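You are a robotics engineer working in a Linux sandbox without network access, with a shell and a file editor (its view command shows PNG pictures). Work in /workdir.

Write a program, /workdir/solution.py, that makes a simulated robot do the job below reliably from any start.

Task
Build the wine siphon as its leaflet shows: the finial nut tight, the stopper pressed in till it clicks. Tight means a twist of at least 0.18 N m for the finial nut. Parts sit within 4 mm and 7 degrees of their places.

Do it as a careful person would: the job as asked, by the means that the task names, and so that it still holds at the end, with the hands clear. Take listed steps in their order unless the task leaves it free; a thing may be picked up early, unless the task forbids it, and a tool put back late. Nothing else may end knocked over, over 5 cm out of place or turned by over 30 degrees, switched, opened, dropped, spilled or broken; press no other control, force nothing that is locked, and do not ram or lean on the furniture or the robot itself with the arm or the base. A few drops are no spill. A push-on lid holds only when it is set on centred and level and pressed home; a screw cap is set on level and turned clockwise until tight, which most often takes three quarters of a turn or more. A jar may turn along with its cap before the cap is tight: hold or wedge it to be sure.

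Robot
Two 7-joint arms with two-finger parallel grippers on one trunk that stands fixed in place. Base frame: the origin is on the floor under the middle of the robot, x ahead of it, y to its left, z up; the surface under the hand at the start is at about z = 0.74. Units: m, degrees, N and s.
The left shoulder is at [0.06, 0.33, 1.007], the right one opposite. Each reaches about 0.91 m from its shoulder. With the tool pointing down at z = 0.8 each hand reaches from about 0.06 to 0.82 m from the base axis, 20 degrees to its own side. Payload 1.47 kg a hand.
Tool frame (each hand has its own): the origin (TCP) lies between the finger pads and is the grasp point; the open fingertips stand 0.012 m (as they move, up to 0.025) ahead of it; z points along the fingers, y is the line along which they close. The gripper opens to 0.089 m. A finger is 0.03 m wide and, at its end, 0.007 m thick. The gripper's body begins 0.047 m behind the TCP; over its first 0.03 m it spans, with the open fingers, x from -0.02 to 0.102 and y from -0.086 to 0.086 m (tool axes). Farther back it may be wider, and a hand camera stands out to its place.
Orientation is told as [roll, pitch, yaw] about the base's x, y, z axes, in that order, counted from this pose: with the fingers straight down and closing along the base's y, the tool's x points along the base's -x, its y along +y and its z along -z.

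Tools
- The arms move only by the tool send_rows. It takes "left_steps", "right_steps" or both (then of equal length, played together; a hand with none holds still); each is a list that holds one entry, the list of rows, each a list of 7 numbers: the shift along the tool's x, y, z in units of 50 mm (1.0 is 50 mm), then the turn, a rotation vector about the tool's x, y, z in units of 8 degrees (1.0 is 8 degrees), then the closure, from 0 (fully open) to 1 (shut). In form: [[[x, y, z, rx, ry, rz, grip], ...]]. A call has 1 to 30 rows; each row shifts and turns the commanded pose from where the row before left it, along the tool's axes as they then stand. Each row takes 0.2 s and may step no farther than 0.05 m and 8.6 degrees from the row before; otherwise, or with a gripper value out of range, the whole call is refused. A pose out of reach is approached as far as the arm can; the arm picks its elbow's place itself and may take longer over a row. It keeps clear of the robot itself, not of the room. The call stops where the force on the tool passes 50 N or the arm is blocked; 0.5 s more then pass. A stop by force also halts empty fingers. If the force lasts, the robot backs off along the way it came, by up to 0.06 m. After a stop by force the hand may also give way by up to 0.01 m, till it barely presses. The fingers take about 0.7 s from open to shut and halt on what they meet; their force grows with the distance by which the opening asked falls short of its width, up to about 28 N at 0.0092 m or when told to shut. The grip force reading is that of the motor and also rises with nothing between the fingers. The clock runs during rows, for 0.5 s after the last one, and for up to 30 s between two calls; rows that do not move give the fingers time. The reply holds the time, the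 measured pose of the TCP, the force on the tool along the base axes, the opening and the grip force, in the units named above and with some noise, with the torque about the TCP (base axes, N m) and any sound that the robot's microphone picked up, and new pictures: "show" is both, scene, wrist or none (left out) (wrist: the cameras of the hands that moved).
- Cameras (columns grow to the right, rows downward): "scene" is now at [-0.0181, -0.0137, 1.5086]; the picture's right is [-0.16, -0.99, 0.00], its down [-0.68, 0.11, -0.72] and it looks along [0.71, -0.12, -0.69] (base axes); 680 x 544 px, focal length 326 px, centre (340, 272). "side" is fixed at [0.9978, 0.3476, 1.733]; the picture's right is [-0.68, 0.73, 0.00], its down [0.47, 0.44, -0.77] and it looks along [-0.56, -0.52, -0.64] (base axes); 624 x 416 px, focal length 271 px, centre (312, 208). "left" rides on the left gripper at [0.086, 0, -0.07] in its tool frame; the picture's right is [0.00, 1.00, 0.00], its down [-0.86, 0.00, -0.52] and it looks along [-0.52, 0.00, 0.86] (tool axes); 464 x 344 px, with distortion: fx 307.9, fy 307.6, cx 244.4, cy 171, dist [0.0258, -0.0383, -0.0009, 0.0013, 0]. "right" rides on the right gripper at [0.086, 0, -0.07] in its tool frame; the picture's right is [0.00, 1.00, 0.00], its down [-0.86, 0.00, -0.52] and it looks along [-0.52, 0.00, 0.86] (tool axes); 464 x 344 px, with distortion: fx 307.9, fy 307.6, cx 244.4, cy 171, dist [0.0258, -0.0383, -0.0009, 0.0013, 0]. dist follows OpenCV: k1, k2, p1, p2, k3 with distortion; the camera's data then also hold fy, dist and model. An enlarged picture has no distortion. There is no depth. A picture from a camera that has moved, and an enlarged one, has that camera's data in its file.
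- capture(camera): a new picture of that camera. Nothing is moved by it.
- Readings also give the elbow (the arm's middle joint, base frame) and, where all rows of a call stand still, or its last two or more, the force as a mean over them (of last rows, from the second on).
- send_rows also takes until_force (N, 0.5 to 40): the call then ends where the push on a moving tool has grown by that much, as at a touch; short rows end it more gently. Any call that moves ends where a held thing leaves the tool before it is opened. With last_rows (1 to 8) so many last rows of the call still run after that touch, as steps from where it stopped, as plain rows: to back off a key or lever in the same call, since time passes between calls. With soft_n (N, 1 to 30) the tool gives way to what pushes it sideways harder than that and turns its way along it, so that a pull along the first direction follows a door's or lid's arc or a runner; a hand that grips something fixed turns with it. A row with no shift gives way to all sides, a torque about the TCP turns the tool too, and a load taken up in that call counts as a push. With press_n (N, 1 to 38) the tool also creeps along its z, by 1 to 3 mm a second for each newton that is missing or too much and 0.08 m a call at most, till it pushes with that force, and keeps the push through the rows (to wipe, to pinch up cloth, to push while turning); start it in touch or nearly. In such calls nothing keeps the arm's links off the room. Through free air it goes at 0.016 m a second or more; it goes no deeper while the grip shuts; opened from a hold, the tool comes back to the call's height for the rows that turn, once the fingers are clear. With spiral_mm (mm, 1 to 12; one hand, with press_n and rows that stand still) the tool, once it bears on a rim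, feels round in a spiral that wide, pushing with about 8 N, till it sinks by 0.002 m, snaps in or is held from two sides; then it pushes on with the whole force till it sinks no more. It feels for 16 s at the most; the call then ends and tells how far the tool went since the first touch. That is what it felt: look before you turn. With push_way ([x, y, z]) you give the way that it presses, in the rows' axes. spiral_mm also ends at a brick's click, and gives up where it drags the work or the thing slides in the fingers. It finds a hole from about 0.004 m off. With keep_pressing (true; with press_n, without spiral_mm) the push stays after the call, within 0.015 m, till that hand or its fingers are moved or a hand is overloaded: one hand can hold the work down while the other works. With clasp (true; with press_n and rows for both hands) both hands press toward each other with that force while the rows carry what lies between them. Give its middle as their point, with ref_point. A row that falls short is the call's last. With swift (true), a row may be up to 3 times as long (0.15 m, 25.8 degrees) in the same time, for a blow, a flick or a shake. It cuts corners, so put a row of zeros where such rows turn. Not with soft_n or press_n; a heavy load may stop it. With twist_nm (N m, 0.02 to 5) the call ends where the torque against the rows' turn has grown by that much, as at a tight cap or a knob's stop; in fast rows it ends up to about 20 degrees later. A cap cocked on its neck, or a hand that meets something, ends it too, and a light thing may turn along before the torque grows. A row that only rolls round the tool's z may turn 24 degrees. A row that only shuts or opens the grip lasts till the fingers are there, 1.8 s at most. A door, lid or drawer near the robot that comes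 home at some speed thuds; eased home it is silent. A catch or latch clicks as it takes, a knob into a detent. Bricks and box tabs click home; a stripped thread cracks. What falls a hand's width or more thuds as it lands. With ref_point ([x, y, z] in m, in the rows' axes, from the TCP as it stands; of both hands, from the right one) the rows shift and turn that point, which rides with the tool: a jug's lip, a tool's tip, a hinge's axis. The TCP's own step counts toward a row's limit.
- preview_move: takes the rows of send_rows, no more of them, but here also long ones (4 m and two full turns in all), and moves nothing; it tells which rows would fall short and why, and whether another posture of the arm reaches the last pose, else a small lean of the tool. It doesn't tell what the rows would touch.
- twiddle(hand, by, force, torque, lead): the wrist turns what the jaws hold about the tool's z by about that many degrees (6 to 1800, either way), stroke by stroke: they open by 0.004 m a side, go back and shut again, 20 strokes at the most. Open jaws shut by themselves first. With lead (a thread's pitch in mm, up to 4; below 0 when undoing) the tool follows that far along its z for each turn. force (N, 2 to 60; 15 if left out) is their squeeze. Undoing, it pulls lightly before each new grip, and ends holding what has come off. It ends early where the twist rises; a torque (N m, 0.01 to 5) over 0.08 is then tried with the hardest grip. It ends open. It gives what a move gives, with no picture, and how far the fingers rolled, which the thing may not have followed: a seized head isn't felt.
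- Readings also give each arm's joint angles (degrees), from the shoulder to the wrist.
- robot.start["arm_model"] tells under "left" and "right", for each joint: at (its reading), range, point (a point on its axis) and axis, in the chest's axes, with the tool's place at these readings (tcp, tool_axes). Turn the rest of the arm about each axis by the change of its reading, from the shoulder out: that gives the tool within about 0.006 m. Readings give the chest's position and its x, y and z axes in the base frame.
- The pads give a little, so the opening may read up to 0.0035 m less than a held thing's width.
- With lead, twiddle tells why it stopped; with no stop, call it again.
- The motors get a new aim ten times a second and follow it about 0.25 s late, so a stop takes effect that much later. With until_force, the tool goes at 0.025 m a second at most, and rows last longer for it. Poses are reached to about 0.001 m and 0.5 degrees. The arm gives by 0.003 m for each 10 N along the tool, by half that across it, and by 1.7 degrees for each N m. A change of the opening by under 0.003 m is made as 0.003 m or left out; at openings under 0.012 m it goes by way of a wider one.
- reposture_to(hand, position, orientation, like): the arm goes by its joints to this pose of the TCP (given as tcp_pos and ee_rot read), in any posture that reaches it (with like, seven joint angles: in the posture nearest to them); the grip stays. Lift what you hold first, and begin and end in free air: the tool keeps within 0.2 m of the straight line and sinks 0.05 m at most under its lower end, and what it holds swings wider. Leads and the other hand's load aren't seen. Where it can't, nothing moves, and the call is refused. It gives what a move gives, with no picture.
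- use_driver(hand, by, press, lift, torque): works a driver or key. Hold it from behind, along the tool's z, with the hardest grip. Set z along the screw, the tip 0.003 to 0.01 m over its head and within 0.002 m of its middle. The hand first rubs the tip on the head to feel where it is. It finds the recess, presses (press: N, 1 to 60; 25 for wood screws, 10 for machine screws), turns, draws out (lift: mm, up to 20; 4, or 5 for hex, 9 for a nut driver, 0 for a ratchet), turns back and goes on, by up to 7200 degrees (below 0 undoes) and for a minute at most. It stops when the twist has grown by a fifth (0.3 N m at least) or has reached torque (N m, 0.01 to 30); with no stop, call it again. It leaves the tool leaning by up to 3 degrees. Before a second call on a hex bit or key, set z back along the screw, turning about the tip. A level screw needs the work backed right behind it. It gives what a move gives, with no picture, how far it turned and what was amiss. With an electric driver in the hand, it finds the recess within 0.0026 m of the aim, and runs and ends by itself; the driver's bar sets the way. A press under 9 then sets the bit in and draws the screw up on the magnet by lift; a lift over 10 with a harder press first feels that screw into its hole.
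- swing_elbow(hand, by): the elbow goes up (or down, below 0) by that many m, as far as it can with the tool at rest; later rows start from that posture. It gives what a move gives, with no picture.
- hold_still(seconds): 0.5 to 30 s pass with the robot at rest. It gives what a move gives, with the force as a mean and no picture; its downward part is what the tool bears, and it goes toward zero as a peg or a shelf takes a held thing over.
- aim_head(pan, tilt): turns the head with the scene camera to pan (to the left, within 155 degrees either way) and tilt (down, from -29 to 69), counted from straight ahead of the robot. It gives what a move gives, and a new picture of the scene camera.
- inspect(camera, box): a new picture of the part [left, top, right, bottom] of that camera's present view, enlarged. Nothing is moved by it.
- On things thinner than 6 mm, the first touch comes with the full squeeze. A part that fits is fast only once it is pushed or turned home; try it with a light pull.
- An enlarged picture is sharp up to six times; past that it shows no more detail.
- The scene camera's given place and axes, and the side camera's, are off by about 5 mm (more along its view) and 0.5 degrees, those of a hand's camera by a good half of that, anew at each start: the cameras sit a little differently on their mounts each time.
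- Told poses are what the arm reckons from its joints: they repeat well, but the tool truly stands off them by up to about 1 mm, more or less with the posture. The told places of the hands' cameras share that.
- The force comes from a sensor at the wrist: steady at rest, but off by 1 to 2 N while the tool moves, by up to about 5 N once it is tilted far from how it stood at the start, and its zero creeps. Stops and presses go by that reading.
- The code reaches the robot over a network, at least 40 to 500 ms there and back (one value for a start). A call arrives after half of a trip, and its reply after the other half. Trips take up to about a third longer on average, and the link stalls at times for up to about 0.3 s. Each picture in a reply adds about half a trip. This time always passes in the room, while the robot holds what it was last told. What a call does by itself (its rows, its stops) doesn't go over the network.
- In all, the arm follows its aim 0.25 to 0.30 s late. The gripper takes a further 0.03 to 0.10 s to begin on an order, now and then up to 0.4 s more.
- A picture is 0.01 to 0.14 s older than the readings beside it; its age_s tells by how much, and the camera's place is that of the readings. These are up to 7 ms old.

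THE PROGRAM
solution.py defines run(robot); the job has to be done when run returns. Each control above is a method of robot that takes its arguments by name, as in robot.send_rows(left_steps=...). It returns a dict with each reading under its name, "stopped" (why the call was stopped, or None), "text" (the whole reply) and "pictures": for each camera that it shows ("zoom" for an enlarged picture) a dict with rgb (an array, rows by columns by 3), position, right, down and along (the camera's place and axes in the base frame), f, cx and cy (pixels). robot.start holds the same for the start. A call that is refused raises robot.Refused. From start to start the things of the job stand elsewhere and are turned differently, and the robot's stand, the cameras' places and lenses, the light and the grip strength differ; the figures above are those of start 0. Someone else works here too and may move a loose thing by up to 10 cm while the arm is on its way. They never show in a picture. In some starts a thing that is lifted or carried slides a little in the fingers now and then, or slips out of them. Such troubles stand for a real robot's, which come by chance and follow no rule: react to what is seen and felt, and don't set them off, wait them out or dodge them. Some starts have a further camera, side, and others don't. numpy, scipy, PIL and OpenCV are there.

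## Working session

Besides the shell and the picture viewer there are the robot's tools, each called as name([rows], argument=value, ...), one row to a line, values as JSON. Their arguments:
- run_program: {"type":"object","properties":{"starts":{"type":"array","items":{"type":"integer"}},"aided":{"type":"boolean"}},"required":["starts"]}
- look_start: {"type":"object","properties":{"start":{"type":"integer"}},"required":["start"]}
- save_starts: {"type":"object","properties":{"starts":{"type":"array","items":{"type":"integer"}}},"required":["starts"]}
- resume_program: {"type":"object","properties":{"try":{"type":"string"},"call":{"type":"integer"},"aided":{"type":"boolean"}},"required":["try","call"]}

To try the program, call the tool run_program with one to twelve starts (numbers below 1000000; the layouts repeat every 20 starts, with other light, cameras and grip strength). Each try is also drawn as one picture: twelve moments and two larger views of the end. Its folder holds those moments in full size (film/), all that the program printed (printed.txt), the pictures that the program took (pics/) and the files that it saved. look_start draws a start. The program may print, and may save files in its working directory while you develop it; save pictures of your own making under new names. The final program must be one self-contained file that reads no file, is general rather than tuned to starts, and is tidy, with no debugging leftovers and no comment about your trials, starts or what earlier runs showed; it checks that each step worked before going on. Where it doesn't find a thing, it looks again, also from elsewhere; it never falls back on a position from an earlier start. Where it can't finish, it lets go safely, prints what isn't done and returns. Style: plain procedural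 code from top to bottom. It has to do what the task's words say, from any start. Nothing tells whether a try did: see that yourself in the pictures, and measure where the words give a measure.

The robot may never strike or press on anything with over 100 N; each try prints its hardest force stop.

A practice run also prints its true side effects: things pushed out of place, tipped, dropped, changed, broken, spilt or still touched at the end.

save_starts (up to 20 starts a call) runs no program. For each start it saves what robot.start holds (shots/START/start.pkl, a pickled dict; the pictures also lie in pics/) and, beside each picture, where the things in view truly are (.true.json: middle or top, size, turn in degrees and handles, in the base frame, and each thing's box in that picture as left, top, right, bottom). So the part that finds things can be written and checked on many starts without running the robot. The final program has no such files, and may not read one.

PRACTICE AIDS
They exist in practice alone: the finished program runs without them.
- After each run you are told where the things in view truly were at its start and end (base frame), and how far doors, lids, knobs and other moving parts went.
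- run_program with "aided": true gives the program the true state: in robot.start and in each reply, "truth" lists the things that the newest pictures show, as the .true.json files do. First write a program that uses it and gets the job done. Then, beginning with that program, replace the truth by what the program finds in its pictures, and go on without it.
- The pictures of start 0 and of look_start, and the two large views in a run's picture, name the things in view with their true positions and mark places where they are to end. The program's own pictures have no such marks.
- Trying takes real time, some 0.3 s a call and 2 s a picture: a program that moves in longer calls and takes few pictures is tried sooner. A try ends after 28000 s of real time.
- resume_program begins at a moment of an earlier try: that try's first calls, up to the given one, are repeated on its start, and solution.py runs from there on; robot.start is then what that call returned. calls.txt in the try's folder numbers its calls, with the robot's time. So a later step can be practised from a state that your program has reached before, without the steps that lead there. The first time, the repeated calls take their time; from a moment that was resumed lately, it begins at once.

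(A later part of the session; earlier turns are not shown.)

run_program(starts=[500,501,502,503,504,505,506,507,508,509,510,511], aided=false)

```text
start 500: the program ran to its end; ended at 791 s after 319 calls; force stops 0; side effects: none; picture: runs/034_start500/film.png
truly, at the start (base frame, m): copper drip dish middle [0.495, -0.07, 0.747], turned -24.0 degrees; stoneware tasting cup middle [0.498, 0.073, 0.764], turned 38.0 degrees; square iron post middle [0.633, 0.108, 0.813], turned -96.0 degrees; ring arm middle [0.644, -0.285, 0.746], turned 11.0 degrees; iron vine leaf middle [0.508, -0.331, 0.746], turned 18.0 degrees; cork ring middle [0.671, -0.467, 0.749], turned -94.0 degrees; siphon flask middle [0.65, 0.282, 0.823], turned 84.0 degrees; ice tube middle [0.642, 0.202, 0.786], turned 84.0 degrees; finial nut middle [0.503, -0.183, 0.753], turned -90.0 degrees; tube stopper middle [0.637, 0.156, 0.757], turned 84.0 degrees; parts holder middle [0.642, 0.2, 0.768], turned -96.0 degrees; siphon foot middle [0.63, -0.09, 0.768], turned -90.0 degrees; tap leaflet middle [0.811, 0.13, 0.873], turned 90.0 degrees
truly, at the end (base frame, m): copper drip dish middle [0.631, -0.049, 0.763], turned -20.0 degrees; stoneware tasting cup middle [0.63, -0.049, 0.784], turned 38.0 degrees; square iron post middle [0.63, -0.139, 0.824], turned -90.0 degrees; ring arm middle [0.629, -0.083, 0.863], turned -90.0 degrees; iron vine leaf middle [0.629, -0.164, 0.876], turned -91.0 degrees; cork ring middle [0.629, -0.05, 0.87], turned -92.0 degrees; siphon flask middle [0.629, -0.051, 0.906], turned 33.0 degrees; ice tube middle [0.63, -0.051, 0.954], turned 45.0 degrees; finial nut middle [0.629, -0.138, 0.899], turned -105.0 degrees; tube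 stopper middle [0.629, -0.05, 0.998], turned 113.0 degrees
Trying again, as the left hand was stopped: stopped in row 3 (left hand): the held thing left the tool; the commanded pose is now the measured one.
The siphon is built.

start 501: the program ran to its end; ended at 775 s after 318 calls; force stops 0; side effects: none; picture: runs/034_start501/film.png
truly, at the start (base frame, m): copper drip dish middle [0.387, 0.002, 0.747], turned 103.0 degrees; stoneware tasting cup middle [0.384, 0.266, 0.764], turned -7.0 degrees; square iron post middle [0.555, 0.157, 0.813], turned -88.0 degrees; ring arm middle [0.578, -0.22, 0.746], turned -100.0 degrees; iron vine leaf middle [0.422, -0.166, 0.746], turned -92.0 degrees; cork ring middle [0.436, -0.497, 0.749], turned 156.0 degrees; siphon flask middle [0.55, 0.332, 0.823], turned 92.0 degrees; ice tube middle [0.552, 0.252, 0.786], turned 92.0 degrees; finial nut middle [0.629, -0.352, 0.753], turned 172.0 degrees; tube stopper middle [0.554, 0.205, 0.757], turned 92.0 degrees; siphon foot middle [0.53, 0.01, 0.768], turned -90.0 degrees; parts holder middle [0.553, 0.249, 0.768], turned -88.0 degrees; tap leaflet middle [0.711, 0.23, 0.873], turned 90.0 degrees; siphon leaflet middle [0.781, -0.24, 0.873], turned -88.0 degrees
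truly, at the end (base frame, m): copper drip dish middle [0.531, 0.05, 0.763], turned 103.0 degrees; stoneware tasting cup middle [0.53, 0.05, 0.784], turned -21.0 degrees; square iron post middle [0.53, -0.039, 0.824], turned -90.0 degrees; ring arm middle [0.53, 0.017, 0.863], turned -91.0 degrees; iron vine leaf middle [0.53, -0.064, 0.876], turned -91.0 degrees; cork ring middle [0.531, 0.05, 0.87], turned 155.0 degrees; siphon flask middle [0.531, 0.049, 0.906], turned 75.0 degrees; ice tube middle [0.531, 0.05, 0.954], turned 90.0 degrees; finial nut middle [0.53, -0.038, 0.899], turned -97.0 degrees; tube stopper middle [0.53, 0.051, 0.998], turned -135.0 degrees; basket pin middle [0.585, -0.52, 0.769], turned 90.0 degrees; parts holder middle [0.552, 0.249, 0.768], turned -88.0 degrees; basket pin middle [0.585, -0.57, 0.769], turned 90.0 degrees; pin block middle [0.585, -0.545, 0.751], turned 90.0 degrees
The siphon is built.

start 502: the program ran to its end; ended at 1119 s after 458 calls; force stops 0; side effects: none; picture: runs/034_start502/film.png
truly, at the start (base frame, m): copper drip dish middle [0.354, 0.126, 0.747], turned 99.0 degrees; stoneware tasting cup middle [0.424, 0.245, 0.764], turned 48.0 degrees; square iron post middle [0.51, 0.129, 0.813], turned -95.0 degrees; ring arm middle [0.403, -0.231, 0.746], turned 96.0 degrees; iron vine leaf middle [0.389, -0.059, 0.746], turned 163.0 degrees; cork ring middle [0.454, -0.498, 0.749], turned 151.0 degrees; siphon flask middle [0.524, 0.303, 0.823], turned 85.0 degrees; ice tube middle [0.517, 0.223, 0.786], turned 85.0 degrees; finial nut middle [0.508, -0.378, 0.753], turned -90.0 degrees; tube stopper middle [0.514, 0.176, 0.757], turned 85.0 degrees; parts holder middle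 [0.517, 0.221, 0.768], turned -95.0 degrees; siphon foot middle [0.53, -0.09, 0.768], turned -90.0 degrees; tap leaflet middle [0.711, 0.13, 0.873], turned 90.0 degrees; siphon leaflet middle [0.707, -0.348, 0.873], turned -88.0 degrees
truly, at the end (base frame, m): copper drip dish middle [0.531, -0.05, 0.763], turned 99.0 degrees; stoneware tasting cup middle [0.529, -0.051, 0.784], turned 46.0 degrees; square iron post middle [0.53, -0.139, 0.824], turned -90.0 degrees; ring arm middle [0.529, -0.084, 0.863], turned -90.0 degrees; iron vine leaf middle [0.529, -0.164, 0.876], turned -90.0 degrees; cork ring middle [0.53, -0.05, 0.87], turned -165.0 degrees; siphon flask middle [0.529, -0.051, 0.906], turned 75.0 degrees; ice tube middle [0.528, -0.05, 0.954], turned 38.0 degrees; finial nut middle [0.529, -0.138, 0.899], turned -85.0 degrees; tube stopper middle [0.527, -0.05, 0.998], turned 40.0 degrees; parts holder middle [0.517, 0.221, 0.768], turned -95.0 degrees; basket pin middle [0.585, -0.62, 0.769], turned 90.0 degrees; siphon leaflet middle [0.707, -0.348, 0.873], turned -88.0 degrees
Trying again, as the right hand was stopped: stopped in row 13 (right hand): the held thing left the tool; the commanded pose is now the measured one.
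Trying again, as the nut does not go into its place.
The siphon is built.

start 503: the program ran to its end; ended at 863 s after 342 calls; force stops 0; side effects: none; picture: runs/034_start503/film.png
truly, at the start (base frame, m): copper drip dish middle [0.381, 0.071, 0.747], turned 30.0 degrees; stoneware tasting cup middle [0.402, -0.162, 0.764], turned 94.0 degrees; square iron post middle [0.519, 0.073, 0.813], turned -84.0 degrees; ring arm middle [0.548, -0.387, 0.746], turned -73.0 degrees; iron vine leaf middle [0.543, -0.555, 0.746], turned 26.0 degrees; cork ring middle [0.407, -0.534, 0.749], turned -161.0 degrees; siphon flask middle [0.501, 0.247, 0.823], turned 96.0 degrees; ice tube middle [0.509, 0.167, 0.786], turned 96.0 degrees; finial nut middle [0.421, -0.268, 0.753], turned -107.0 degrees; tube stopper middle [0.514, 0.12, 0.757], turned 96.0 degrees; parts holder middle [0.509, 0.165, 0.768], turned -84.0 degrees; siphon foot middle [0.53, -0.14, 0.768], turned -90.0 degrees; siphon leaflet middle [0.74, -0.391, 0.873], turned -90.0 degrees; tap leaflet middle [0.711, 0.08, 0.873], turned 90.0 degrees
truly, at the end (base frame, m): copper drip dish middle [0.531, -0.1, 0.763], turned 29.0 degrees; stoneware tasting cup middle [0.529, -0.099, 0.784], turned 94.0 degrees; square iron post middle [0.53, -0.189, 0.824], turned -90.0 degrees; ring arm middle [0.531, -0.133, 0.863], turned -91.0 degrees; iron vine leaf middle [0.53, -0.214, 0.876], turned -91.0 degrees; siphon flask middle [0.53, -0.099, 0.906], turned 60.0 degrees; ice tube middle [0.53, -0.099, 0.954], turned 91.0 degrees; finial nut middle [0.531, -0.188, 0.899], turned -71.0 degrees; tube stopper middle [0.53, -0.099, 0.998], turned 107.0 degrees; parts holder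 middle [0.509, 0.165, 0.768], turned -84.0 degrees
The siphon is built.

start 504: the program ran to its end; ended at 773 s after 291 calls; force stops 0; side effects: none; picture: runs/034_start504/film.png
truly, at the start (base frame, m): copper drip dish middle [0.415, 0.24, 0.747], turned -102.0 degrees; stoneware tasting cup middle [0.458, 0.054, 0.764], turned -5.0 degrees; square iron post middle [0.54, 0.121, 0.813], turned -90.0 degrees; ring arm middle [0.59, -0.491, 0.746], turned -57.0 degrees; iron vine leaf middle [0.365, -0.385, 0.746], turned 93.0 degrees; cork ring middle [0.496, -0.28, 0.749], turned -49.0 degrees; siphon flask middle [0.541, 0.296, 0.823], turned 90.0 degrees; ice tube middle [0.54, 0.216, 0.786], turned 90.0 degrees; finial nut middle [0.488, -0.411, 0.753], turned -80.0 degrees; tube stopper middle [0.54, 0.169, 0.757], turned 90.0 degrees; siphon foot middle [0.53, -0.09, 0.768], turned -90.0 degrees; parts holder middle [0.54, 0.213, 0.768], turned -90.0 degrees; tap leaflet middle [0.711, 0.13, 0.873], turned 90.0 degrees
truly, at the end (base frame, m): copper drip dish middle [0.531, -0.05, 0.763], turned -117.0 degrees; stoneware tasting cup middle [0.528, -0.051, 0.784], turned -5.0 degrees; square iron post middle [0.53, -0.139, 0.824], turned -90.0 degrees; ring arm middle [0.529, -0.083, 0.863], turned -90.0 degrees; iron vine leaf middle [0.529, -0.164, 0.876], turned -90.0 degrees; cork ring middle [0.529, -0.05, 0.87], turned -48.0 degrees; siphon flask middle [0.528, -0.05, 0.906], turned 75.0 degrees; ice tube middle [0.527, -0.05, 0.954], turned 61.0 degrees; finial nut middle [0.529, -0.138, 0.899], turned -106.0 degrees; tube stopper middle [0.527, -0.05, 0.998], turned 45.0 degrees; parts holder middle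 [0.54, 0.213, 0.768], turned -90.0 degrees; basket pin middle [0.585, -0.62, 0.769], turned 90.0 degrees
The siphon is built.

start 505: the program ran to its end; ended at 791 s after 320 calls; force stops 0; side effects: none; picture: runs/034_start505/film.png
truly, at the start (base frame, m): copper drip dish middle [0.537, 0.154, 0.747], turned -25.0 degrees; stoneware tasting cup middle [0.534, 0.268, 0.764], turned 179.0 degrees; square iron post middle [0.698, 0.052, 0.813], turned -89.0 degrees; ring arm middle [0.615, -0.289, 0.746], turned -84.0 degrees; iron vine leaf middle [0.571, 0.061, 0.746], turned 166.0 degrees; cork ring middle [0.582, -0.523, 0.749], turned 50.0 degrees; siphon flask middle [0.695, 0.227, 0.823], turned 91.0 degrees; ice tube middle [0.696, 0.147, 0.786], turned 91.0 degrees; finial nut middle [0.548, -0.398, 0.753], turned -71.0 degrees; tube stopper middle [0.697, 0.1, 0.757], turned 91.0 degrees; parts holder middle [0.696, 0.144, 0.768], turned -89.0 degrees; siphon foot middle [0.68, -0.09, 0.768], turned -90.0 degrees; tap leaflet middle [0.861, 0.13, 0.873], turned 90.0 degrees
truly, at the end (base frame, m): copper drip dish middle [0.681, -0.05, 0.763], turned -24.0 degrees; stoneware tasting cup middle [0.679, -0.051, 0.784], turned 149.0 degrees; square iron post middle [0.68, -0.139, 0.824], turned -90.0 degrees; ring arm middle [0.681, -0.083, 0.863], turned -91.0 degrees; iron vine leaf middle [0.68, -0.164, 0.876], turned -92.0 degrees; cork ring middle [0.681, -0.049, 0.87], turned 5.0 degrees; siphon flask middle [0.681, -0.05, 0.906], turned 45.0 degrees; ice tube middle [0.681, -0.049, 0.954], turned 120.0 degrees; finial nut middle [0.681, -0.138, 0.899], turned -105.0 degrees; tube stopper middle [0.681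, -0.048, 0.998], turned 135.0 degrees
Trying again, as the dish is not where it should be.
The siphon is built.

start 506: the program ran to its end; ended at 721 s after 293 calls; force stops 0; side effects: none; picture: runs/034_start506/film.png
truly, at the start (base frame, m): copper drip dish middle [0.564, -0.093, 0.747], turned 139.0 degrees; stoneware tasting cup middle [0.546, 0.088, 0.764], turned -152.0 degrees; square iron post middle [0.665, 0.106, 0.813], turned -98.0 degrees; ring arm middle [0.71, -0.474, 0.746], turned -24.0 degrees; iron vine leaf middle [0.587, -0.281, 0.746], turned 91.0 degrees; cork ring middle [0.741, -0.278, 0.749], turned -59.0 degrees; siphon flask middle [0.688, 0.279, 0.823], turned 82.0 degrees; ice tube middle [0.678, 0.2, 0.786], turned 82.0 degrees; finial nut middle [0.645, -0.379, 0.753], turned 23.0 degrees; siphon foot middle [0.68, -0.09, 0.768], turned -90.0 degrees
truly, at the end (base frame, m): copper drip dish middle [0.68, -0.05, 0.763], turned 139.0 degrees; stoneware tasting cup middle [0.679, -0.05, 0.784], turned -151.0 degrees; square iron post middle [0.68, -0.139, 0.824], turned -90.0 degrees; ring arm middle [0.68, -0.083, 0.863], turned -90.0 degrees; iron vine leaf middle [0.68, -0.164, 0.876], turned -91.0 degrees; cork ring middle [0.681, -0.05, 0.87], turned -73.0 degrees; siphon flask middle [0.681, -0.051, 0.906], turned 31.0 degrees; ice tube middle [0.681, -0.051, 0.954], turned 120.0 degrees; finial nut middle [0.68, -0.138, 0.899], turned 32.0 degrees; tube stopper middle [0.681, -0.051, 0.998], turned 135.0 degrees
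The siphon is built.

start 507: the program ran to its end; ended at 764 s after 297 calls; force stops 0; side effects: none; picture: runs/034_start507/film.png
truly, at the start (base frame, m): copper drip dish middle [0.364, 0.183, 0.747], turned 178.0 degrees; stoneware tasting cup middle [0.372, 0.431, 0.764], turned -46.0 degrees; square iron post middle [0.488, 0.257, 0.813], turned -85.0 degrees; ring arm middle [0.478, -0.161, 0.746], turned -114.0 degrees; iron vine leaf middle [0.369, -0.336, 0.746], turned 34.0 degrees; cork ring middle [0.336, -0.033, 0.749], turned -18.0 degrees; siphon flask middle [0.472, 0.431, 0.823], turned 95.0 degrees; ice tube middle [0.479, 0.351, 0.786], turned 95.0 degrees; finial nut middle [0.369, -0.219, 0.753], turned 63.0 degrees; tube stopper middle [0.483, 0.305, 0.757], turned 95.0 degrees; siphon leaflet middle [0.681, -0.188, 0.873], turned -89.0 degrees; parts holder middle [0.479, 0.349, 0.768], turned -85.0 degrees; tap leaflet middle [0.661, 0.28, 0.873], turned 90.0 degrees; siphon foot middle [0.48, 0.06, 0.768], turned -90.0 degrees; basket pin middle [0.535, -0.47, 0.769], turned 90.0 degrees; pin block middle [0.535, -0.495, 0.751], turned 90.0 degrees
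truly, at the end (base frame, m): copper drip dish middle [0.48, 0.101, 0.763], turned 178.0 degrees; stoneware tasting cup middle [0.48, 0.1, 0.784], turned -46.0 degrees; square iron post middle [0.48, 0.011, 0.824], turned -90.0 degrees; ring arm middle [0.481, 0.067, 0.863], turned -91.0 degrees; iron vine leaf middle [0.48, -0.014, 0.876], turned -90.0 degrees; cork ring middle [0.48, 0.1, 0.87], turned -31.0 degrees; siphon flask middle [0.48, 0.099, 0.906], turned 90.0 degrees; ice tube middle [0.479, 0.1, 0.954], turned 90.0 degrees; finial nut middle [0.48, 0.012, 0.899], turned 104.0 degrees; tube stopper middle [0.479, 0.101, 0.998], turned 60.0 degrees; parts holder middle [0.479, 0.349, 0.768], turned -85.0 degrees; basket pin middle [0.535, -0.47, 0.769], turned 90.0 degrees; basket pin middle [0.535, -0.52, 0.769], turned 90.0 degrees; pin block middle [0.535, -0.495, 0.751], turned 90.0 degrees; spindle wing nut middle [0.535, -0.62, 0.752], turned 90.0 degrees; tap leaflet middle [0.661, 0.28, 0.873], turned 90.0 degrees
Trying again, as the cup is not where it should be.
The siphon is built.

start 508: the program ran to its end; ended at 939 s after 329 calls; force stops 0; side effects: none; picture: runs/034_start508/film.png
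truly, at the start (base frame, m): copper drip dish middle [0.475, 0.184, 0.747], turned 78.0 degrees; stoneware tasting cup middle [0.461, 0.001, 0.764], turned -71.0 degrees; square iron post middle [0.596, 0.074, 0.813], turned -93.0 degrees; ring arm middle [0.549, -0.323, 0.746], turned -70.0 degrees; iron vine leaf middle [0.452, -0.559, 0.746], turned 106.0 degrees; cork ring middle [0.428, -0.43, 0.749], turned -114.0 degrees; siphon flask middle [0.605, 0.249, 0.823], turned 87.0 degrees; ice tube middle [0.601, 0.169, 0.786], turned 87.0 degrees; finial nut middle [0.427, -0.293, 0.753], turned -79.0 degrees; tube stopper middle [0.599, 0.122, 0.757], turned 87.0 degrees; parts holder middle [0.601, 0.166, 0.768], turned -93.0 degrees; siphon foot middle [0.58, -0.09, 0.768], turned -90.0 degrees; tap leaflet middle [0.761, 0.13, 0.873], turned 90.0 degrees; siphon leaflet middle [0.799, -0.347, 0.873], turned -92.0 degrees
truly, at the end (base frame, m): copper drip dish middle [0.58, -0.05, 0.763], turned 77.0 degrees; stoneware tasting cup middle [0.58, -0.049, 0.784], turned -71.0 degrees; square iron post middle [0.58, -0.139, 0.824], turned -90.0 degrees; ring arm middle [0.581, -0.083, 0.863], turned -91.0 degrees; iron vine leaf middle [0.58, -0.164, 0.876], turned -92.0 degrees; cork ring middle [0.582, -0.05, 0.87], turned -98.0 degrees; siphon flask middle [0.582, -0.05, 0.906], turned 45.0 degrees; ice tube middle [0.581, -0.05, 0.954], turned 45.0 degrees; finial nut middle [0.58, -0.138, 0.899], turned -7.0 degrees; tube stopper middle [0.582, -0.049, 0.998], turned 120.0 degrees
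Trying again, as the nut is not where it should be.
The siphon is built.

start 509: the program ran to its end; ended at 910 s after 328 calls; force stops 0; side effects: none; picture: runs/034_start509/film.png
truly, at the start (base frame, m): copper drip dish middle [0.521, 0.071, 0.747], turned 114.0 degrees; stoneware tasting cup middle [0.495, -0.028, 0.764], turned -160.0 degrees; square iron post middle [0.618, 0.18, 0.813], turned -68.0 degrees; ring arm middle [0.614, -0.317, 0.746], turned -82.0 degrees; iron vine leaf middle [0.493, -0.118, 0.746], turned 39.0 degrees; cork ring middle [0.495, -0.417, 0.749], turned -141.0 degrees; siphon flask middle [0.554, 0.343, 0.823], turned 112.0 degrees; ice tube middle [0.583, 0.268, 0.786], turned 112.0 degrees; finial nut middle [0.635, -0.196, 0.753], turned -15.0 degrees; tube stopper middle [0.601, 0.225, 0.757], turned 112.0 degrees; parts holder middle [0.584, 0.266, 0.768], turned -68.0 degrees; siphon foot middle [0.63, -0.04, 0.768], turned -90.0 degrees
truly, at the end (base frame, m): copper drip dish middle [0.63, 0.0, 0.763], turned 114.0 degrees; stoneware tasting cup middle [0.629, 0.0, 0.784], turned -151.0 degrees; square iron post middle [0.63, -0.089, 0.824], turned -90.0 degrees; ring arm middle [0.63, -0.034, 0.863], turned -90.0 degrees; iron vine leaf middle [0.629, -0.114, 0.876], turned -92.0 degrees; cork ring middle [0.63, 0.0, 0.87], turned -110.0 degrees; siphon flask middle [0.63, -0.001, 0.906], turned 83.0 degrees; ice tube middle [0.631, -0.001, 0.954], turned 60.0 degrees; finial nut middle [0.63, -0.088, 0.899], turned -75.0 degrees; tube stopper middle [0.631, 0.0, 0.998], turned 135.0 degrees; parts holder middle [0.584, 0.266, 0.768], turned -68.0 degrees
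Trying again, as the cup is not where it should be.
Trying again, as the left hand was stopped: stopped in row 7 (left hand): the held thing left the tool; the commanded pose is now the measured one.
The siphon is built.

start 510: the program ran to its end; ended at 863 s after 332 calls; force stops 0; side effects: none; picture: runs/034_start510/film.png
truly, at the start (base frame, m): copper drip dish middle [0.366, -0.031, 0.747], turned 85.0 degrees; stoneware tasting cup middle [0.378, 0.297, 0.764], turned 28.0 degrees; square iron post middle [0.464, 0.073, 0.813], turned -96.0 degrees; ring arm middle [0.437, -0.318, 0.746], turned 36.0 degrees; iron vine leaf middle [0.35, -0.158, 0.746], turned -102.0 degrees; cork ring middle [0.435, -0.472, 0.749], turned 77.0 degrees; siphon flask middle [0.483, 0.247, 0.823], turned 84.0 degrees; ice tube middle [0.474, 0.168, 0.786], turned 84.0 degrees; finial nut middle [0.512, -0.47, 0.753], turned -151.0 degrees; tube stopper middle [0.469, 0.121, 0.757], turned 84.0 degrees; parts holder middle [0.474, 0.165, 0.768], turned -96.0 degrees; tap leaflet middle [0.661, 0.13, 0.873], turned 90.0 degrees; siphon foot middle [0.48, -0.09, 0.768], turned -90.0 degrees; siphon leaflet middle [0.679, -0.341, 0.873], turned -89.0 degrees
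truly, at the end (base frame, m): copper drip dish middle [0.48, -0.05, 0.763], turned 85.0 degrees; stoneware tasting cup middle [0.479, -0.05, 0.784], turned 28.0 degrees; square iron post middle [0.48, -0.139, 0.824], turned -90.0 degrees; ring arm middle [0.48, -0.084, 0.863], turned -90.0 degrees; iron vine leaf middle [0.479, -0.164, 0.876], turned -91.0 degrees; cork ring middle [0.479, -0.05, 0.87], turned 122.0 degrees; siphon flask middle [0.479, -0.051, 0.906], turned 75.0 degrees; ice tube middle [0.479, -0.05, 0.954], turned 75.0 degrees; finial nut middle [0.479, -0.138, 0.899], turned -151.0 degrees; tube stopper middle [0.479, -0.05, 0.998], turned 75.0 degrees; basket pin middle [0.535, -0.62, 0.769], turned 90.0 degrees; parts holder middle [0.473, 0.165, 0.768], turned -96.0 degrees; siphon leaflet middle [0.679, -0.341, 0.873], turned -89.0 degrees; basket pin middle [0.535, -0.67, 0.769], turned 90.0 degrees; pin block middle [0.535, -0.645, 0.751], turned 90.0 degrees
Trying again, as the nut is not where it should be.
The siphon is built.

start 511: the program ran to its end; ended at 772 s after 300 calls; force stops 0; side effects: none; picture: runs/034_start511/film.png
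truly, at the start (base frame, m): copper drip dish middle [0.437, 0.116, 0.747], turned -175.0 degrees; stoneware tasting cup middle [0.372, 0.204, 0.764], turned -111.0 degrees; square iron post middle [0.546, 0.07, 0.813], turned -88.0 degrees; ring arm middle [0.436, -0.296, 0.746], turned -97.0 degrees; iron vine leaf middle [0.373, -0.012, 0.746], turned 175.0 degrees; cork ring middle [0.481, -0.503, 0.749], turned -129.0 degrees; siphon flask middle [0.54, 0.245, 0.823], turned 92.0 degrees; ice tube middle [0.542, 0.165, 0.786], turned 92.0 degrees; finial nut middle [0.43, -0.157, 0.753], turned 67.0 degrees; tube stopper middle [0.544, 0.118, 0.757], turned 92.0 degrees; siphon foot middle [0.53, -0.09, 0.768], turned -90.0 degrees; parts holder middle [0.543, 0.163, 0.768], turned -88.0 degrees; tap leaflet middle [0.711, 0.13, 0.873], turned 90.0 degrees; siphon leaflet middle [0.794, -0.336, 0.873], turned -88.0 degrees
truly, at the end (base frame, m): copper drip dish middle [0.53, -0.049, 0.763], turned -176.0 degrees; stoneware tasting cup middle [0.529, -0.05, 0.784], turned -111.0 degrees; square iron post middle [0.53, -0.139, 0.824], turned -90.0 degrees; ring arm middle [0.53, -0.083, 0.863], turned -90.0 degrees; iron vine leaf middle [0.53, -0.164, 0.876], turned -90.0 degrees; cork ring middle [0.53, -0.05, 0.87], turned -83.0 degrees; siphon flask middle [0.53, -0.051, 0.906], turned 91.0 degrees; ice tube middle [0.53, -0.051, 0.954], turned 61.0 degrees; finial nut middle [0.53, -0.138, 0.899], turned 106.0 degrees; tube stopper middle [0.53, -0.05, 0.998], turned 90.0 degrees; basket pin middle [0.585, -0.62, 0.769], turned 90.0 degrees; parts holder middle [0.543, 0.163, 0.768], turned -88.0 degrees
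The siphon is built.
```

View /workdir/runs/034_start503/film.png

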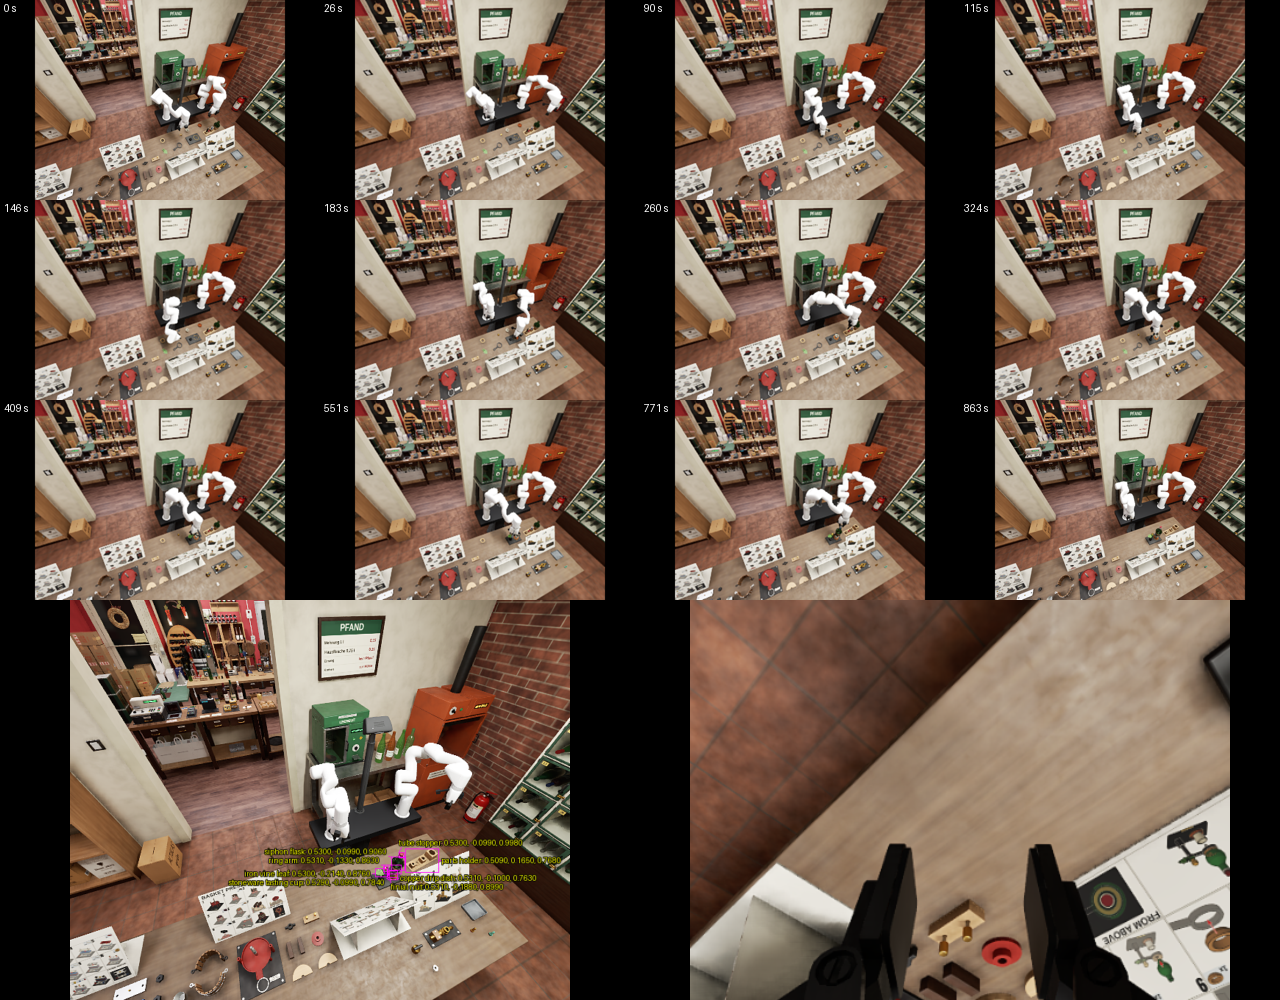

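View /workdir/runs/034_start502/film.png

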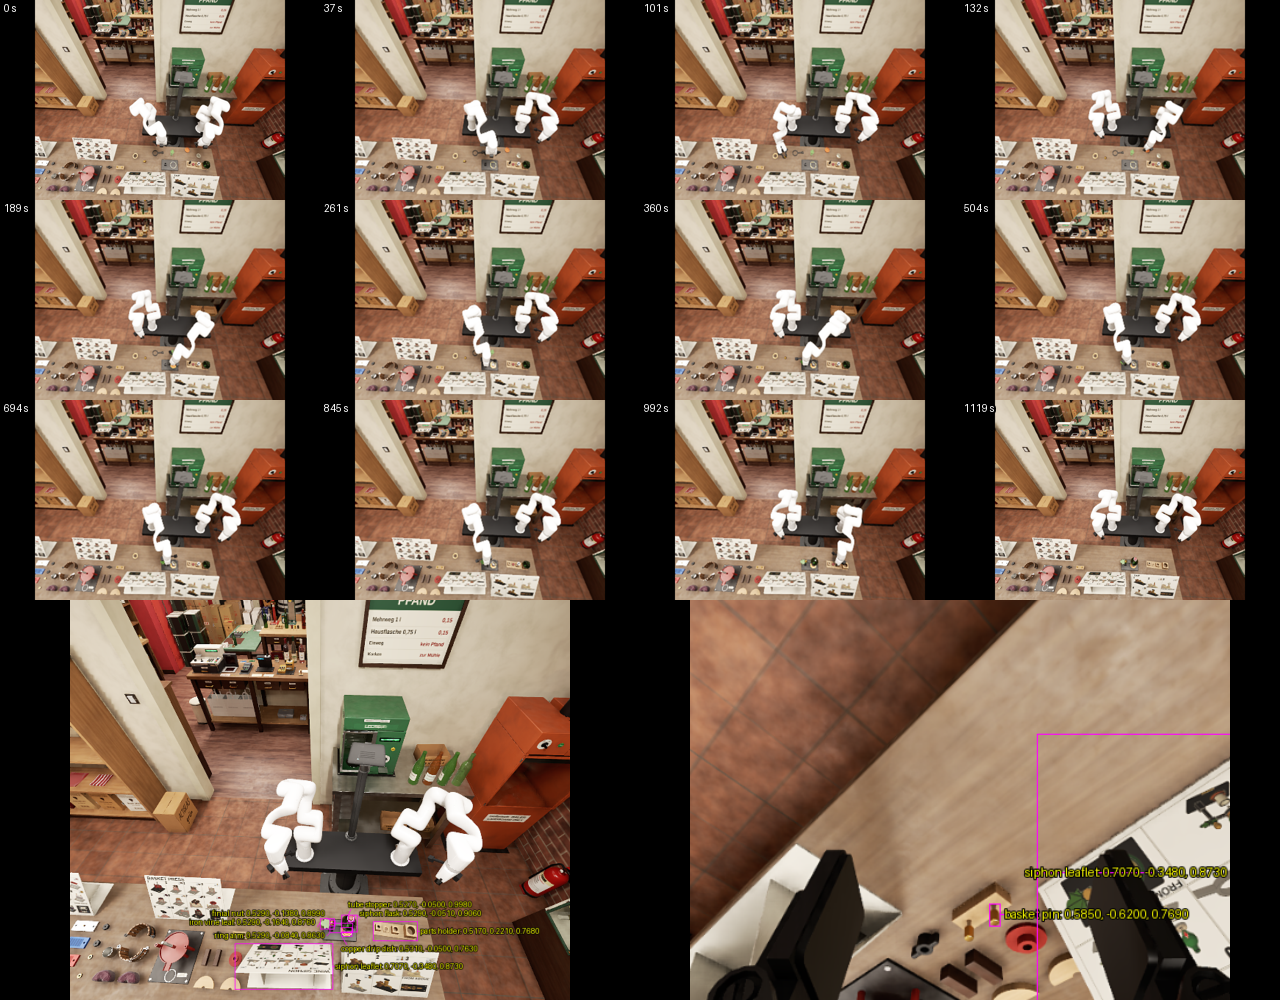

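```bash
cd /workdir; ls runs/034_start502 runs/034_start502/film; cat dev/t_cen.py dev/t_end.py dev/hooks.py dev/zs.py
```

```text
runs/034_start502:
calls.txt
film
film.png
pics
printed.txt
solution.py

runs/034_start502/film:
00_0s.png
01_37s.png
02_101s.png
03_132s.png
04_189s.png
05_261s.png
06_360s.png
07_504s.png
08_694s.png
09_845s.png
10_992s.png
11_1119s.png
import glob,pickle,re,numpy as np,sys
np.set_printoptions(suppress=True,precision=1,linewidth=220,sign=' ')
vec=lambda s:np.array(re.search(r'\[([^\]]*)\]',s).group(1).split(),float)
R=[]
for d in sorted(glob.glob('/workdir/runs/0[23]*_start*')):
    try: L=open(d+'/log.txt').read().splitlines()
    except Exception: continue
    if not any('true err' in l for l in L): continue
    last={}; axes=[]; plan=None
    for i,l in enumerate(L):
        w=l.split()
        if len(w)<4: continue
        if w[2]=='true': last[w[4]]=vec(l)
        if w[2]=='plan': plan=(w[4],vec(l[l.index(']')+1:]))
        if w[2]=='insert' and (not axes or axes[-1][0]!=w[1]): axes.append((w[1],last['foot'][:2]))
        if w[2]=='centre':
            n=int(w[1][1:])+1
            try: t=pickle.load(open(f'{d}/v{n:03d}.pkl','rb'))['truth']
            except Exception: continue
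            nxt=[m for m in L[i:i+8] if 'true err '+w[3] in m]
            if not nxt: continue
            ax=np.array(t['foot']['centre'][:2])+[0,0.04]
            o=(np.array(t[w[3]]['centre'][:2])-ax)*1000
            R.append((d[-12:],w[3],plan[0][0],plan[1][3:],vec(l),o,np.median([a[1] for a in axes],0),last['foot'][:2],last[w[3]][:2],vec(nxt[0])[:2]))
for n in ('cork','flask','tube','stopper'):
    A=[r for r in R if r[1]==n]; print(n,len(A))
    for k,lab in ((4,'off'),(5,'true after'),(6,'axis err'),(7,'last foot err'),(8,'held err'),(9,'sits err')):
        M=np.array([r[k] for r in A]); print('   ',lab,M.mean(0).round(2),M.std(0).round(2),np.sort(np.hypot(*M.T))[-4:])
    for r in A:
        if np.hypot(*r[5])>2.5: print('      ',*r)
print()
for n in ('cork','flask','tube','stopper'):
    A=[r for r in R if r[1]==n]
    for lab,f in (('sits-axis',lambda r:r[9]-r[6]),('sits-lastfoot',lambda r:r[9]-r[7]),('sits-mean',lambda r:r[9]-(r[7]+r[6])/2),('open loop',lambda r:-r[4]+r[4]*min(0.8,dict(cork=1.2,flask=.7,tube=1.5,stopper=1.5)[n]/np.hypot(*r[4]))-r[5])):
        M=np.array([f(r) for r in A]); print(n,lab,M.mean(0).round(2),M.std(0).round(2),np.sort(np.hypot(*M.T))[-5:])
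import glob,pickle,numpy as np,sys
rows=[]
for d in sorted(glob.glob('/workdir/runs/0[1-9]*_start*')):
    fs=sorted(glob.glob(d+'/v*.pkl'))
    if not fs or d.split('/')[-1][:3]<sys.argv[1]: continue
    try: p=pickle.load(open(fs[-1],'rb'))
    except Exception: continue
    t=p['truth']
    if 'stopper' not in t or 'foot' not in t or abs(t['stopper']['centre'][2]-0.998)>0.003: continue
    ax=np.array(t['foot']['centre'][:2])+[0,0.04]
    o={n:(np.array(t[n]['centre'][:2])-ax)*1000 for n in ('dish','cup','cork','flask','tube','stopper')}
    o['ring']=(np.array(t['arm']['centre'][:2])-ax+[0,0.034])*1000
    rows.append((d.split('/')[-1],o,t['foot']['centre'],t['arm'].get('turn'),t['tube']['tilt'],t['flask']['tilt']))
print(len(rows))
for n in rows[0][1]:
    A=np.array([r[1][n] for r in rows]); print(n,A.mean(0).round(2),A.std(0).round(2),np.sort(np.hypot(*A.T))[-6:].round(1))
for r in rows:
    if max(np.hypot(*v) for v in r[1].values())>2.5: print(r[0],r[2],r[3:],{k:v.round().tolist() for k,v in r[1].items()})
print(p['truth']['arm'])


# ================================================================ development hooks
import time as _time, traceback as _tb, pickle as _pk
np.set_printoptions(suppress=True, linewidth=250)
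_LOG = open('log.txt', 'w'); _N = dict(look=0, t0=_time.time())
_NAMES={'copper drip dish':'dish','stoneware tasting cup':'cup','square iron post':'post','ring arm':'arm','iron vine leaf':'leaf','cork ring':'cork','siphon flask':'flask','ice tube':'tube','finial nut':'nut','tube stopper':'stopper','parts holder':'holder','siphon foot':'foot'}
_TRUTH = {}; _T = {}
def _mid(name, where):
    v = SHAPES[name][1].reshape(-1, 3); return carry(where, (v.min(0) + v.max(0)) / 2)
def note(*a):
    _LOG.write(f"{STATE['reply']['time']:6.1f} L{_N['look']} " + ' '.join(map(str, a)) + '\n'); _LOG.flush()
    if a[0] == 'TROUBLE':
        _N['tr'] = _N.get('tr', 0) + 1
        if _N['tr'] > 16: raise RuntimeError('too many troubles')
def _take_truth(r):
    for t in r.get('truth') or []:
        if t['name'] in _NAMES: _TRUTH[_NAMES[t['name']]] = t
class _Robot:
    def __init__(self, robot): self._r = robot; self.start = robot.start; self.Refused = robot.Refused
    def __getattr__(self, k):
        def f(**kw):
            if STATE['reply']['time'] > 1500: raise RuntimeError('too long')
            t0 = _time.time(); r = getattr(self._r, k)(**kw); _take_truth(r); _T[k] = _T.get(k, 0) + _time.time() - t0
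            if r.get('stopped') and 'as much as was asked' not in r['stopped']: note('STOP', k, r['stopped'])
            if r.get('heard'): note('HEARD', r['heard'])
            for key in r:
                if 'out of reach' in key: note('REACH', key)
            return r
        return f
_look, _refit, _run = look, refit, run
_print = print
def print(*a):
    note('PRINT', *a)
    if not str(a[0]).startswith('Trying'): _print(*a)
def look(hand):
    v = _look(hand); _N['look'] += 1; v['n'] = _N['look']; v['draw'] = cv2.resize(v['rgb'], None, fx=1.5, fy=1.5, interpolation=cv2.INTER_CUBIC)
    cv2.putText(v['draw'], f"L{v['n']} {hand[0]}", (4, 22), 0, 0.7, (255, 255, 0), 2); cv2.imwrite(f"v{v['n']:03d}.jpg", v['draw'][..., ::-1])
    _pk.dump(dict(view={k: v[k] for k in ('camera', 'f', 'centre', 'rgb', 'tool', 'fingers')}, places=dict(PLACES), riders={k: list(x) for k, x in RIDERS.items()}, truth=dict(_TRUTH), hand=hand, holds=ARMS[hand]['holds'], gap=float(reading(hand, 'finger_gap'))), open(f"v{v['n']:03d}.pkl", 'wb'))
    return v
def refit(name, views, *a, **k):
    where, share = _refit(name, views, *a, **k); v = views[-1]
    if name in _TRUTH and STATE['robot'].start.get('truth'): note('      true err', name, ((_mid(name, where) - _TRUTH[name]['centre']) * 1000).round(1), 'tilt', round(angle_between(where[:3, 2], [0, 0, 1]), 1), _TRUTH[name]['tilt'])
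    try:
        px, n, _ = expected_edges(v, placed(SHAPES[name], where), pose(where[:3, 3]), [m[1] for m in scenery(name)], True)
        m, s, _ = edge_misses(v, px, n, 2)
        for p, mm, ss in zip(px, m, s):
            x, y = np.round((p + 0.5) * 1.5 - 0.5).astype(int); cv2.circle(v['draw'], (int(x), int(y)), 1, (0, 255, 0) if abs(mm) < 1 and ss > 3 else (255, 0, 255), -1)
        cv2.imwrite(f"v{v['n']:03d}.jpg", v['draw'][..., ::-1])
    except Exception: pass
    return where, share
def run(robot):
    try: _run(_Robot(robot))
    except Exception: note(_tb.format_exc()); print('CRASH', _tb.format_exc()[-80:])
    note('END real', round(_time.time() - _N['t0']), {k: round(v) for k, v in _T.items()}, 'cpu', round(_time.process_time()))
_survey = survey
def survey():
    _survey(); _pk.dump((dict(PLACES), STATE['foreign'], STATE['free'], STATE['wood']), open('world2.pkl', 'wb'))

_centre, _press, _let_go = centre, press, let_go
def _stack(tag):
    if STATE['robot'].start.get('truth'):
        STATE['robot'].capture(camera=STATE['tried'][0]); ax = np.array(_TRUTH['foot']['centre'][:2]) + [0, 0.04]
        note('    stack', tag, {n: (((np.array(_TRUTH[n]['centre'][:2]) - ax) * 1000).round().astype(int).tolist(), _TRUTH[n]['tilt']) for n in ('cork', 'flask', 'tube', 'stopper') if n in _TRUTH and np.hypot(*(np.array(_TRUTH[n]['centre'][:2]) - ax)) < 0.02}, 'tcp', (reading(STATE['tried'][0], 'tcp_pos') * 1000).round(1))
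def centre(hand, name):
    _stack('before centre'); r = _centre(hand, name); _stack('after centre'); return r
def press(hand):
    _stack('before press'); return _press(hand)
def let_go(hand):
    name = ARMS[hand]['holds']; _let_go(hand)
    if name in PLAY: _stack('after let go')
# montage of a final run's pictures: zs.py run first count [step]
import cv2,numpy as np,glob,sys
d=glob.glob('/workdir/runs/'+sys.argv[1]+'*')[0]
fs=sorted(glob.glob(d+'/pics/*_zoom.png'))
num=lambda f:int(f.split('/')[-1].split('_')[0])
fs.sort(key=num)
if ',' in sys.argv[2]: fs=[f for f in fs if str(num(f)) in sys.argv[2].split(',')]
else: fs=[f for f in fs if num(f)>=int(sys.argv[2])][:int(sys.argv[3])]
ims=[cv2.resize(cv2.imread(f),(400,297),interpolation=cv2.INTER_AREA) for f in fs]
for i,f in zip(ims,fs): cv2.putText(i,str(num(f)),(4,22),0,0.7,(0,255,255),2)
while len(ims)%3: ims.append(ims[0]*0)
cv2.imwrite(sys.argv[4] if len(sys.argv)>4 else '/tmp/a.png',np.vstack([np.hstack(ims[i:i+3]) for i in range(0,len(ims),3)]))
```

```bash
cd /workdir/dev; ls ../runs/034_start503/pics | grep zoom.png | tail -22 | tr '\n' ' '; echo; ls ../runs/034_start502/pics | grep zoom.png | tr '\n' ' '; echo; awk '{print}' ../runs/034_start502/calls.txt | cut -c1-110 | sed -n '1,3p'; grep -n twiddle ../runs/034_start50[23]/calls.txt | cut -c1-200
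```

```text
246_zoom.png 267_zoom.png 270_zoom.png 273_zoom.png 282_zoom.png 284_zoom.png 296_zoom.png 300_zoom.png 302_zoom.png 310_zoom.png 312_zoom.png 322_zoom.png 329_zoom.png 331_zoom.png 337_zoom.png 339_zoom.png 350_zoom.png 353_zoom.png 355_zoom.png 361_zoom.png 364_zoom.png 389_zoom.png 
005_zoom.png 008_zoom.png 012_zoom.png 014_zoom.png 018_zoom.png 021_zoom.png 025_zoom.png 027_zoom.png 033_zoom.png 036_zoom.png 048_zoom.png 058_zoom.png 063_zoom.png 066_zoom.png 075_zoom.png 077_zoom.png 084_zoom.png 088_zoom.png 090_zoom.png 099_zoom.png 101_zoom.png 108_zoom.png 113_zoom.png 115_zoom.png 128_zoom.png 131_zoom.png 141_zoom.png 145_zoom.png 147_zoom.png 158_zoom.png 160_zoom.png 167_zoom.png 172_zoom.png 176_zoom.png 183_zoom.png 185_zoom.png 192_zoom.png 196_zoom.png 198_zoom.png 211_zoom.png 213_zoom.png 215_zoom.png 219_zoom.png 221_zoom.png 230_zoom.png 239_zoom.png 242_zoom.png 244_zoom.png 252_zoom.png 254_zoom.png 263_zoom.png 265_zoom.png 272_zoom.png 274_zoom.png 306_zoom.png 308_zoom.png 356_zoom.png 358_zoom.png 366_zoom.png 369_zoom.png 389_zoom.png 392_zoom.png 394_zoom.png 402_zoom.png 404_zoom.png 413_zoom.png 417_zoom.png 419_zoom.png 427_zoom.png 429_zoom.png 440_zoom.png 443_zoom.png 445_zoom.png 453_zoom.png 455_zoom.png 466_zoom.png 469_zoom.png 473_zoom.png 483_zoom.png 485_zoom.png 511_zoom.png 
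1 3.3 s send_rows
2 6.8 s send_rows
3 9.4 s send_rows
../runs/034_start502/calls.txt:329:329 734.1 s twiddle
../runs/034_start502/calls.txt:331:331 771.2 s twiddle
../runs/034_start502/calls.txt:333:333 808.0 s twiddle
../runs/034_start502/calls.txt:335:335 845.0 s twiddle
../runs/034_start502/calls.txt:337:337 865.0 s twiddle
../runs/034_start503/calls.txt:215:215 475.7 s twiddle
../runs/034_start503/calls.txt:217:217 513.6 s twiddle
../runs/034_start503/calls.txt:219:219 550.8 s twiddle
../runs/034_start503/calls.txt:221:221 587.9 s twiddle
../runs/034_start503/calls.txt:223:223 607.2 s twiddle
```

```bash
cd /workdir/dev; python3 zs.py 034_start503 284,296,312,322,339,350,361,364,389 0 /tmp/a.png; python3 zs.py 034_start502 230,239,242,244,252,254,263,265,272,274,306,308,356,358,366 0 /tmp/b.png
```

```text
(no output)
```

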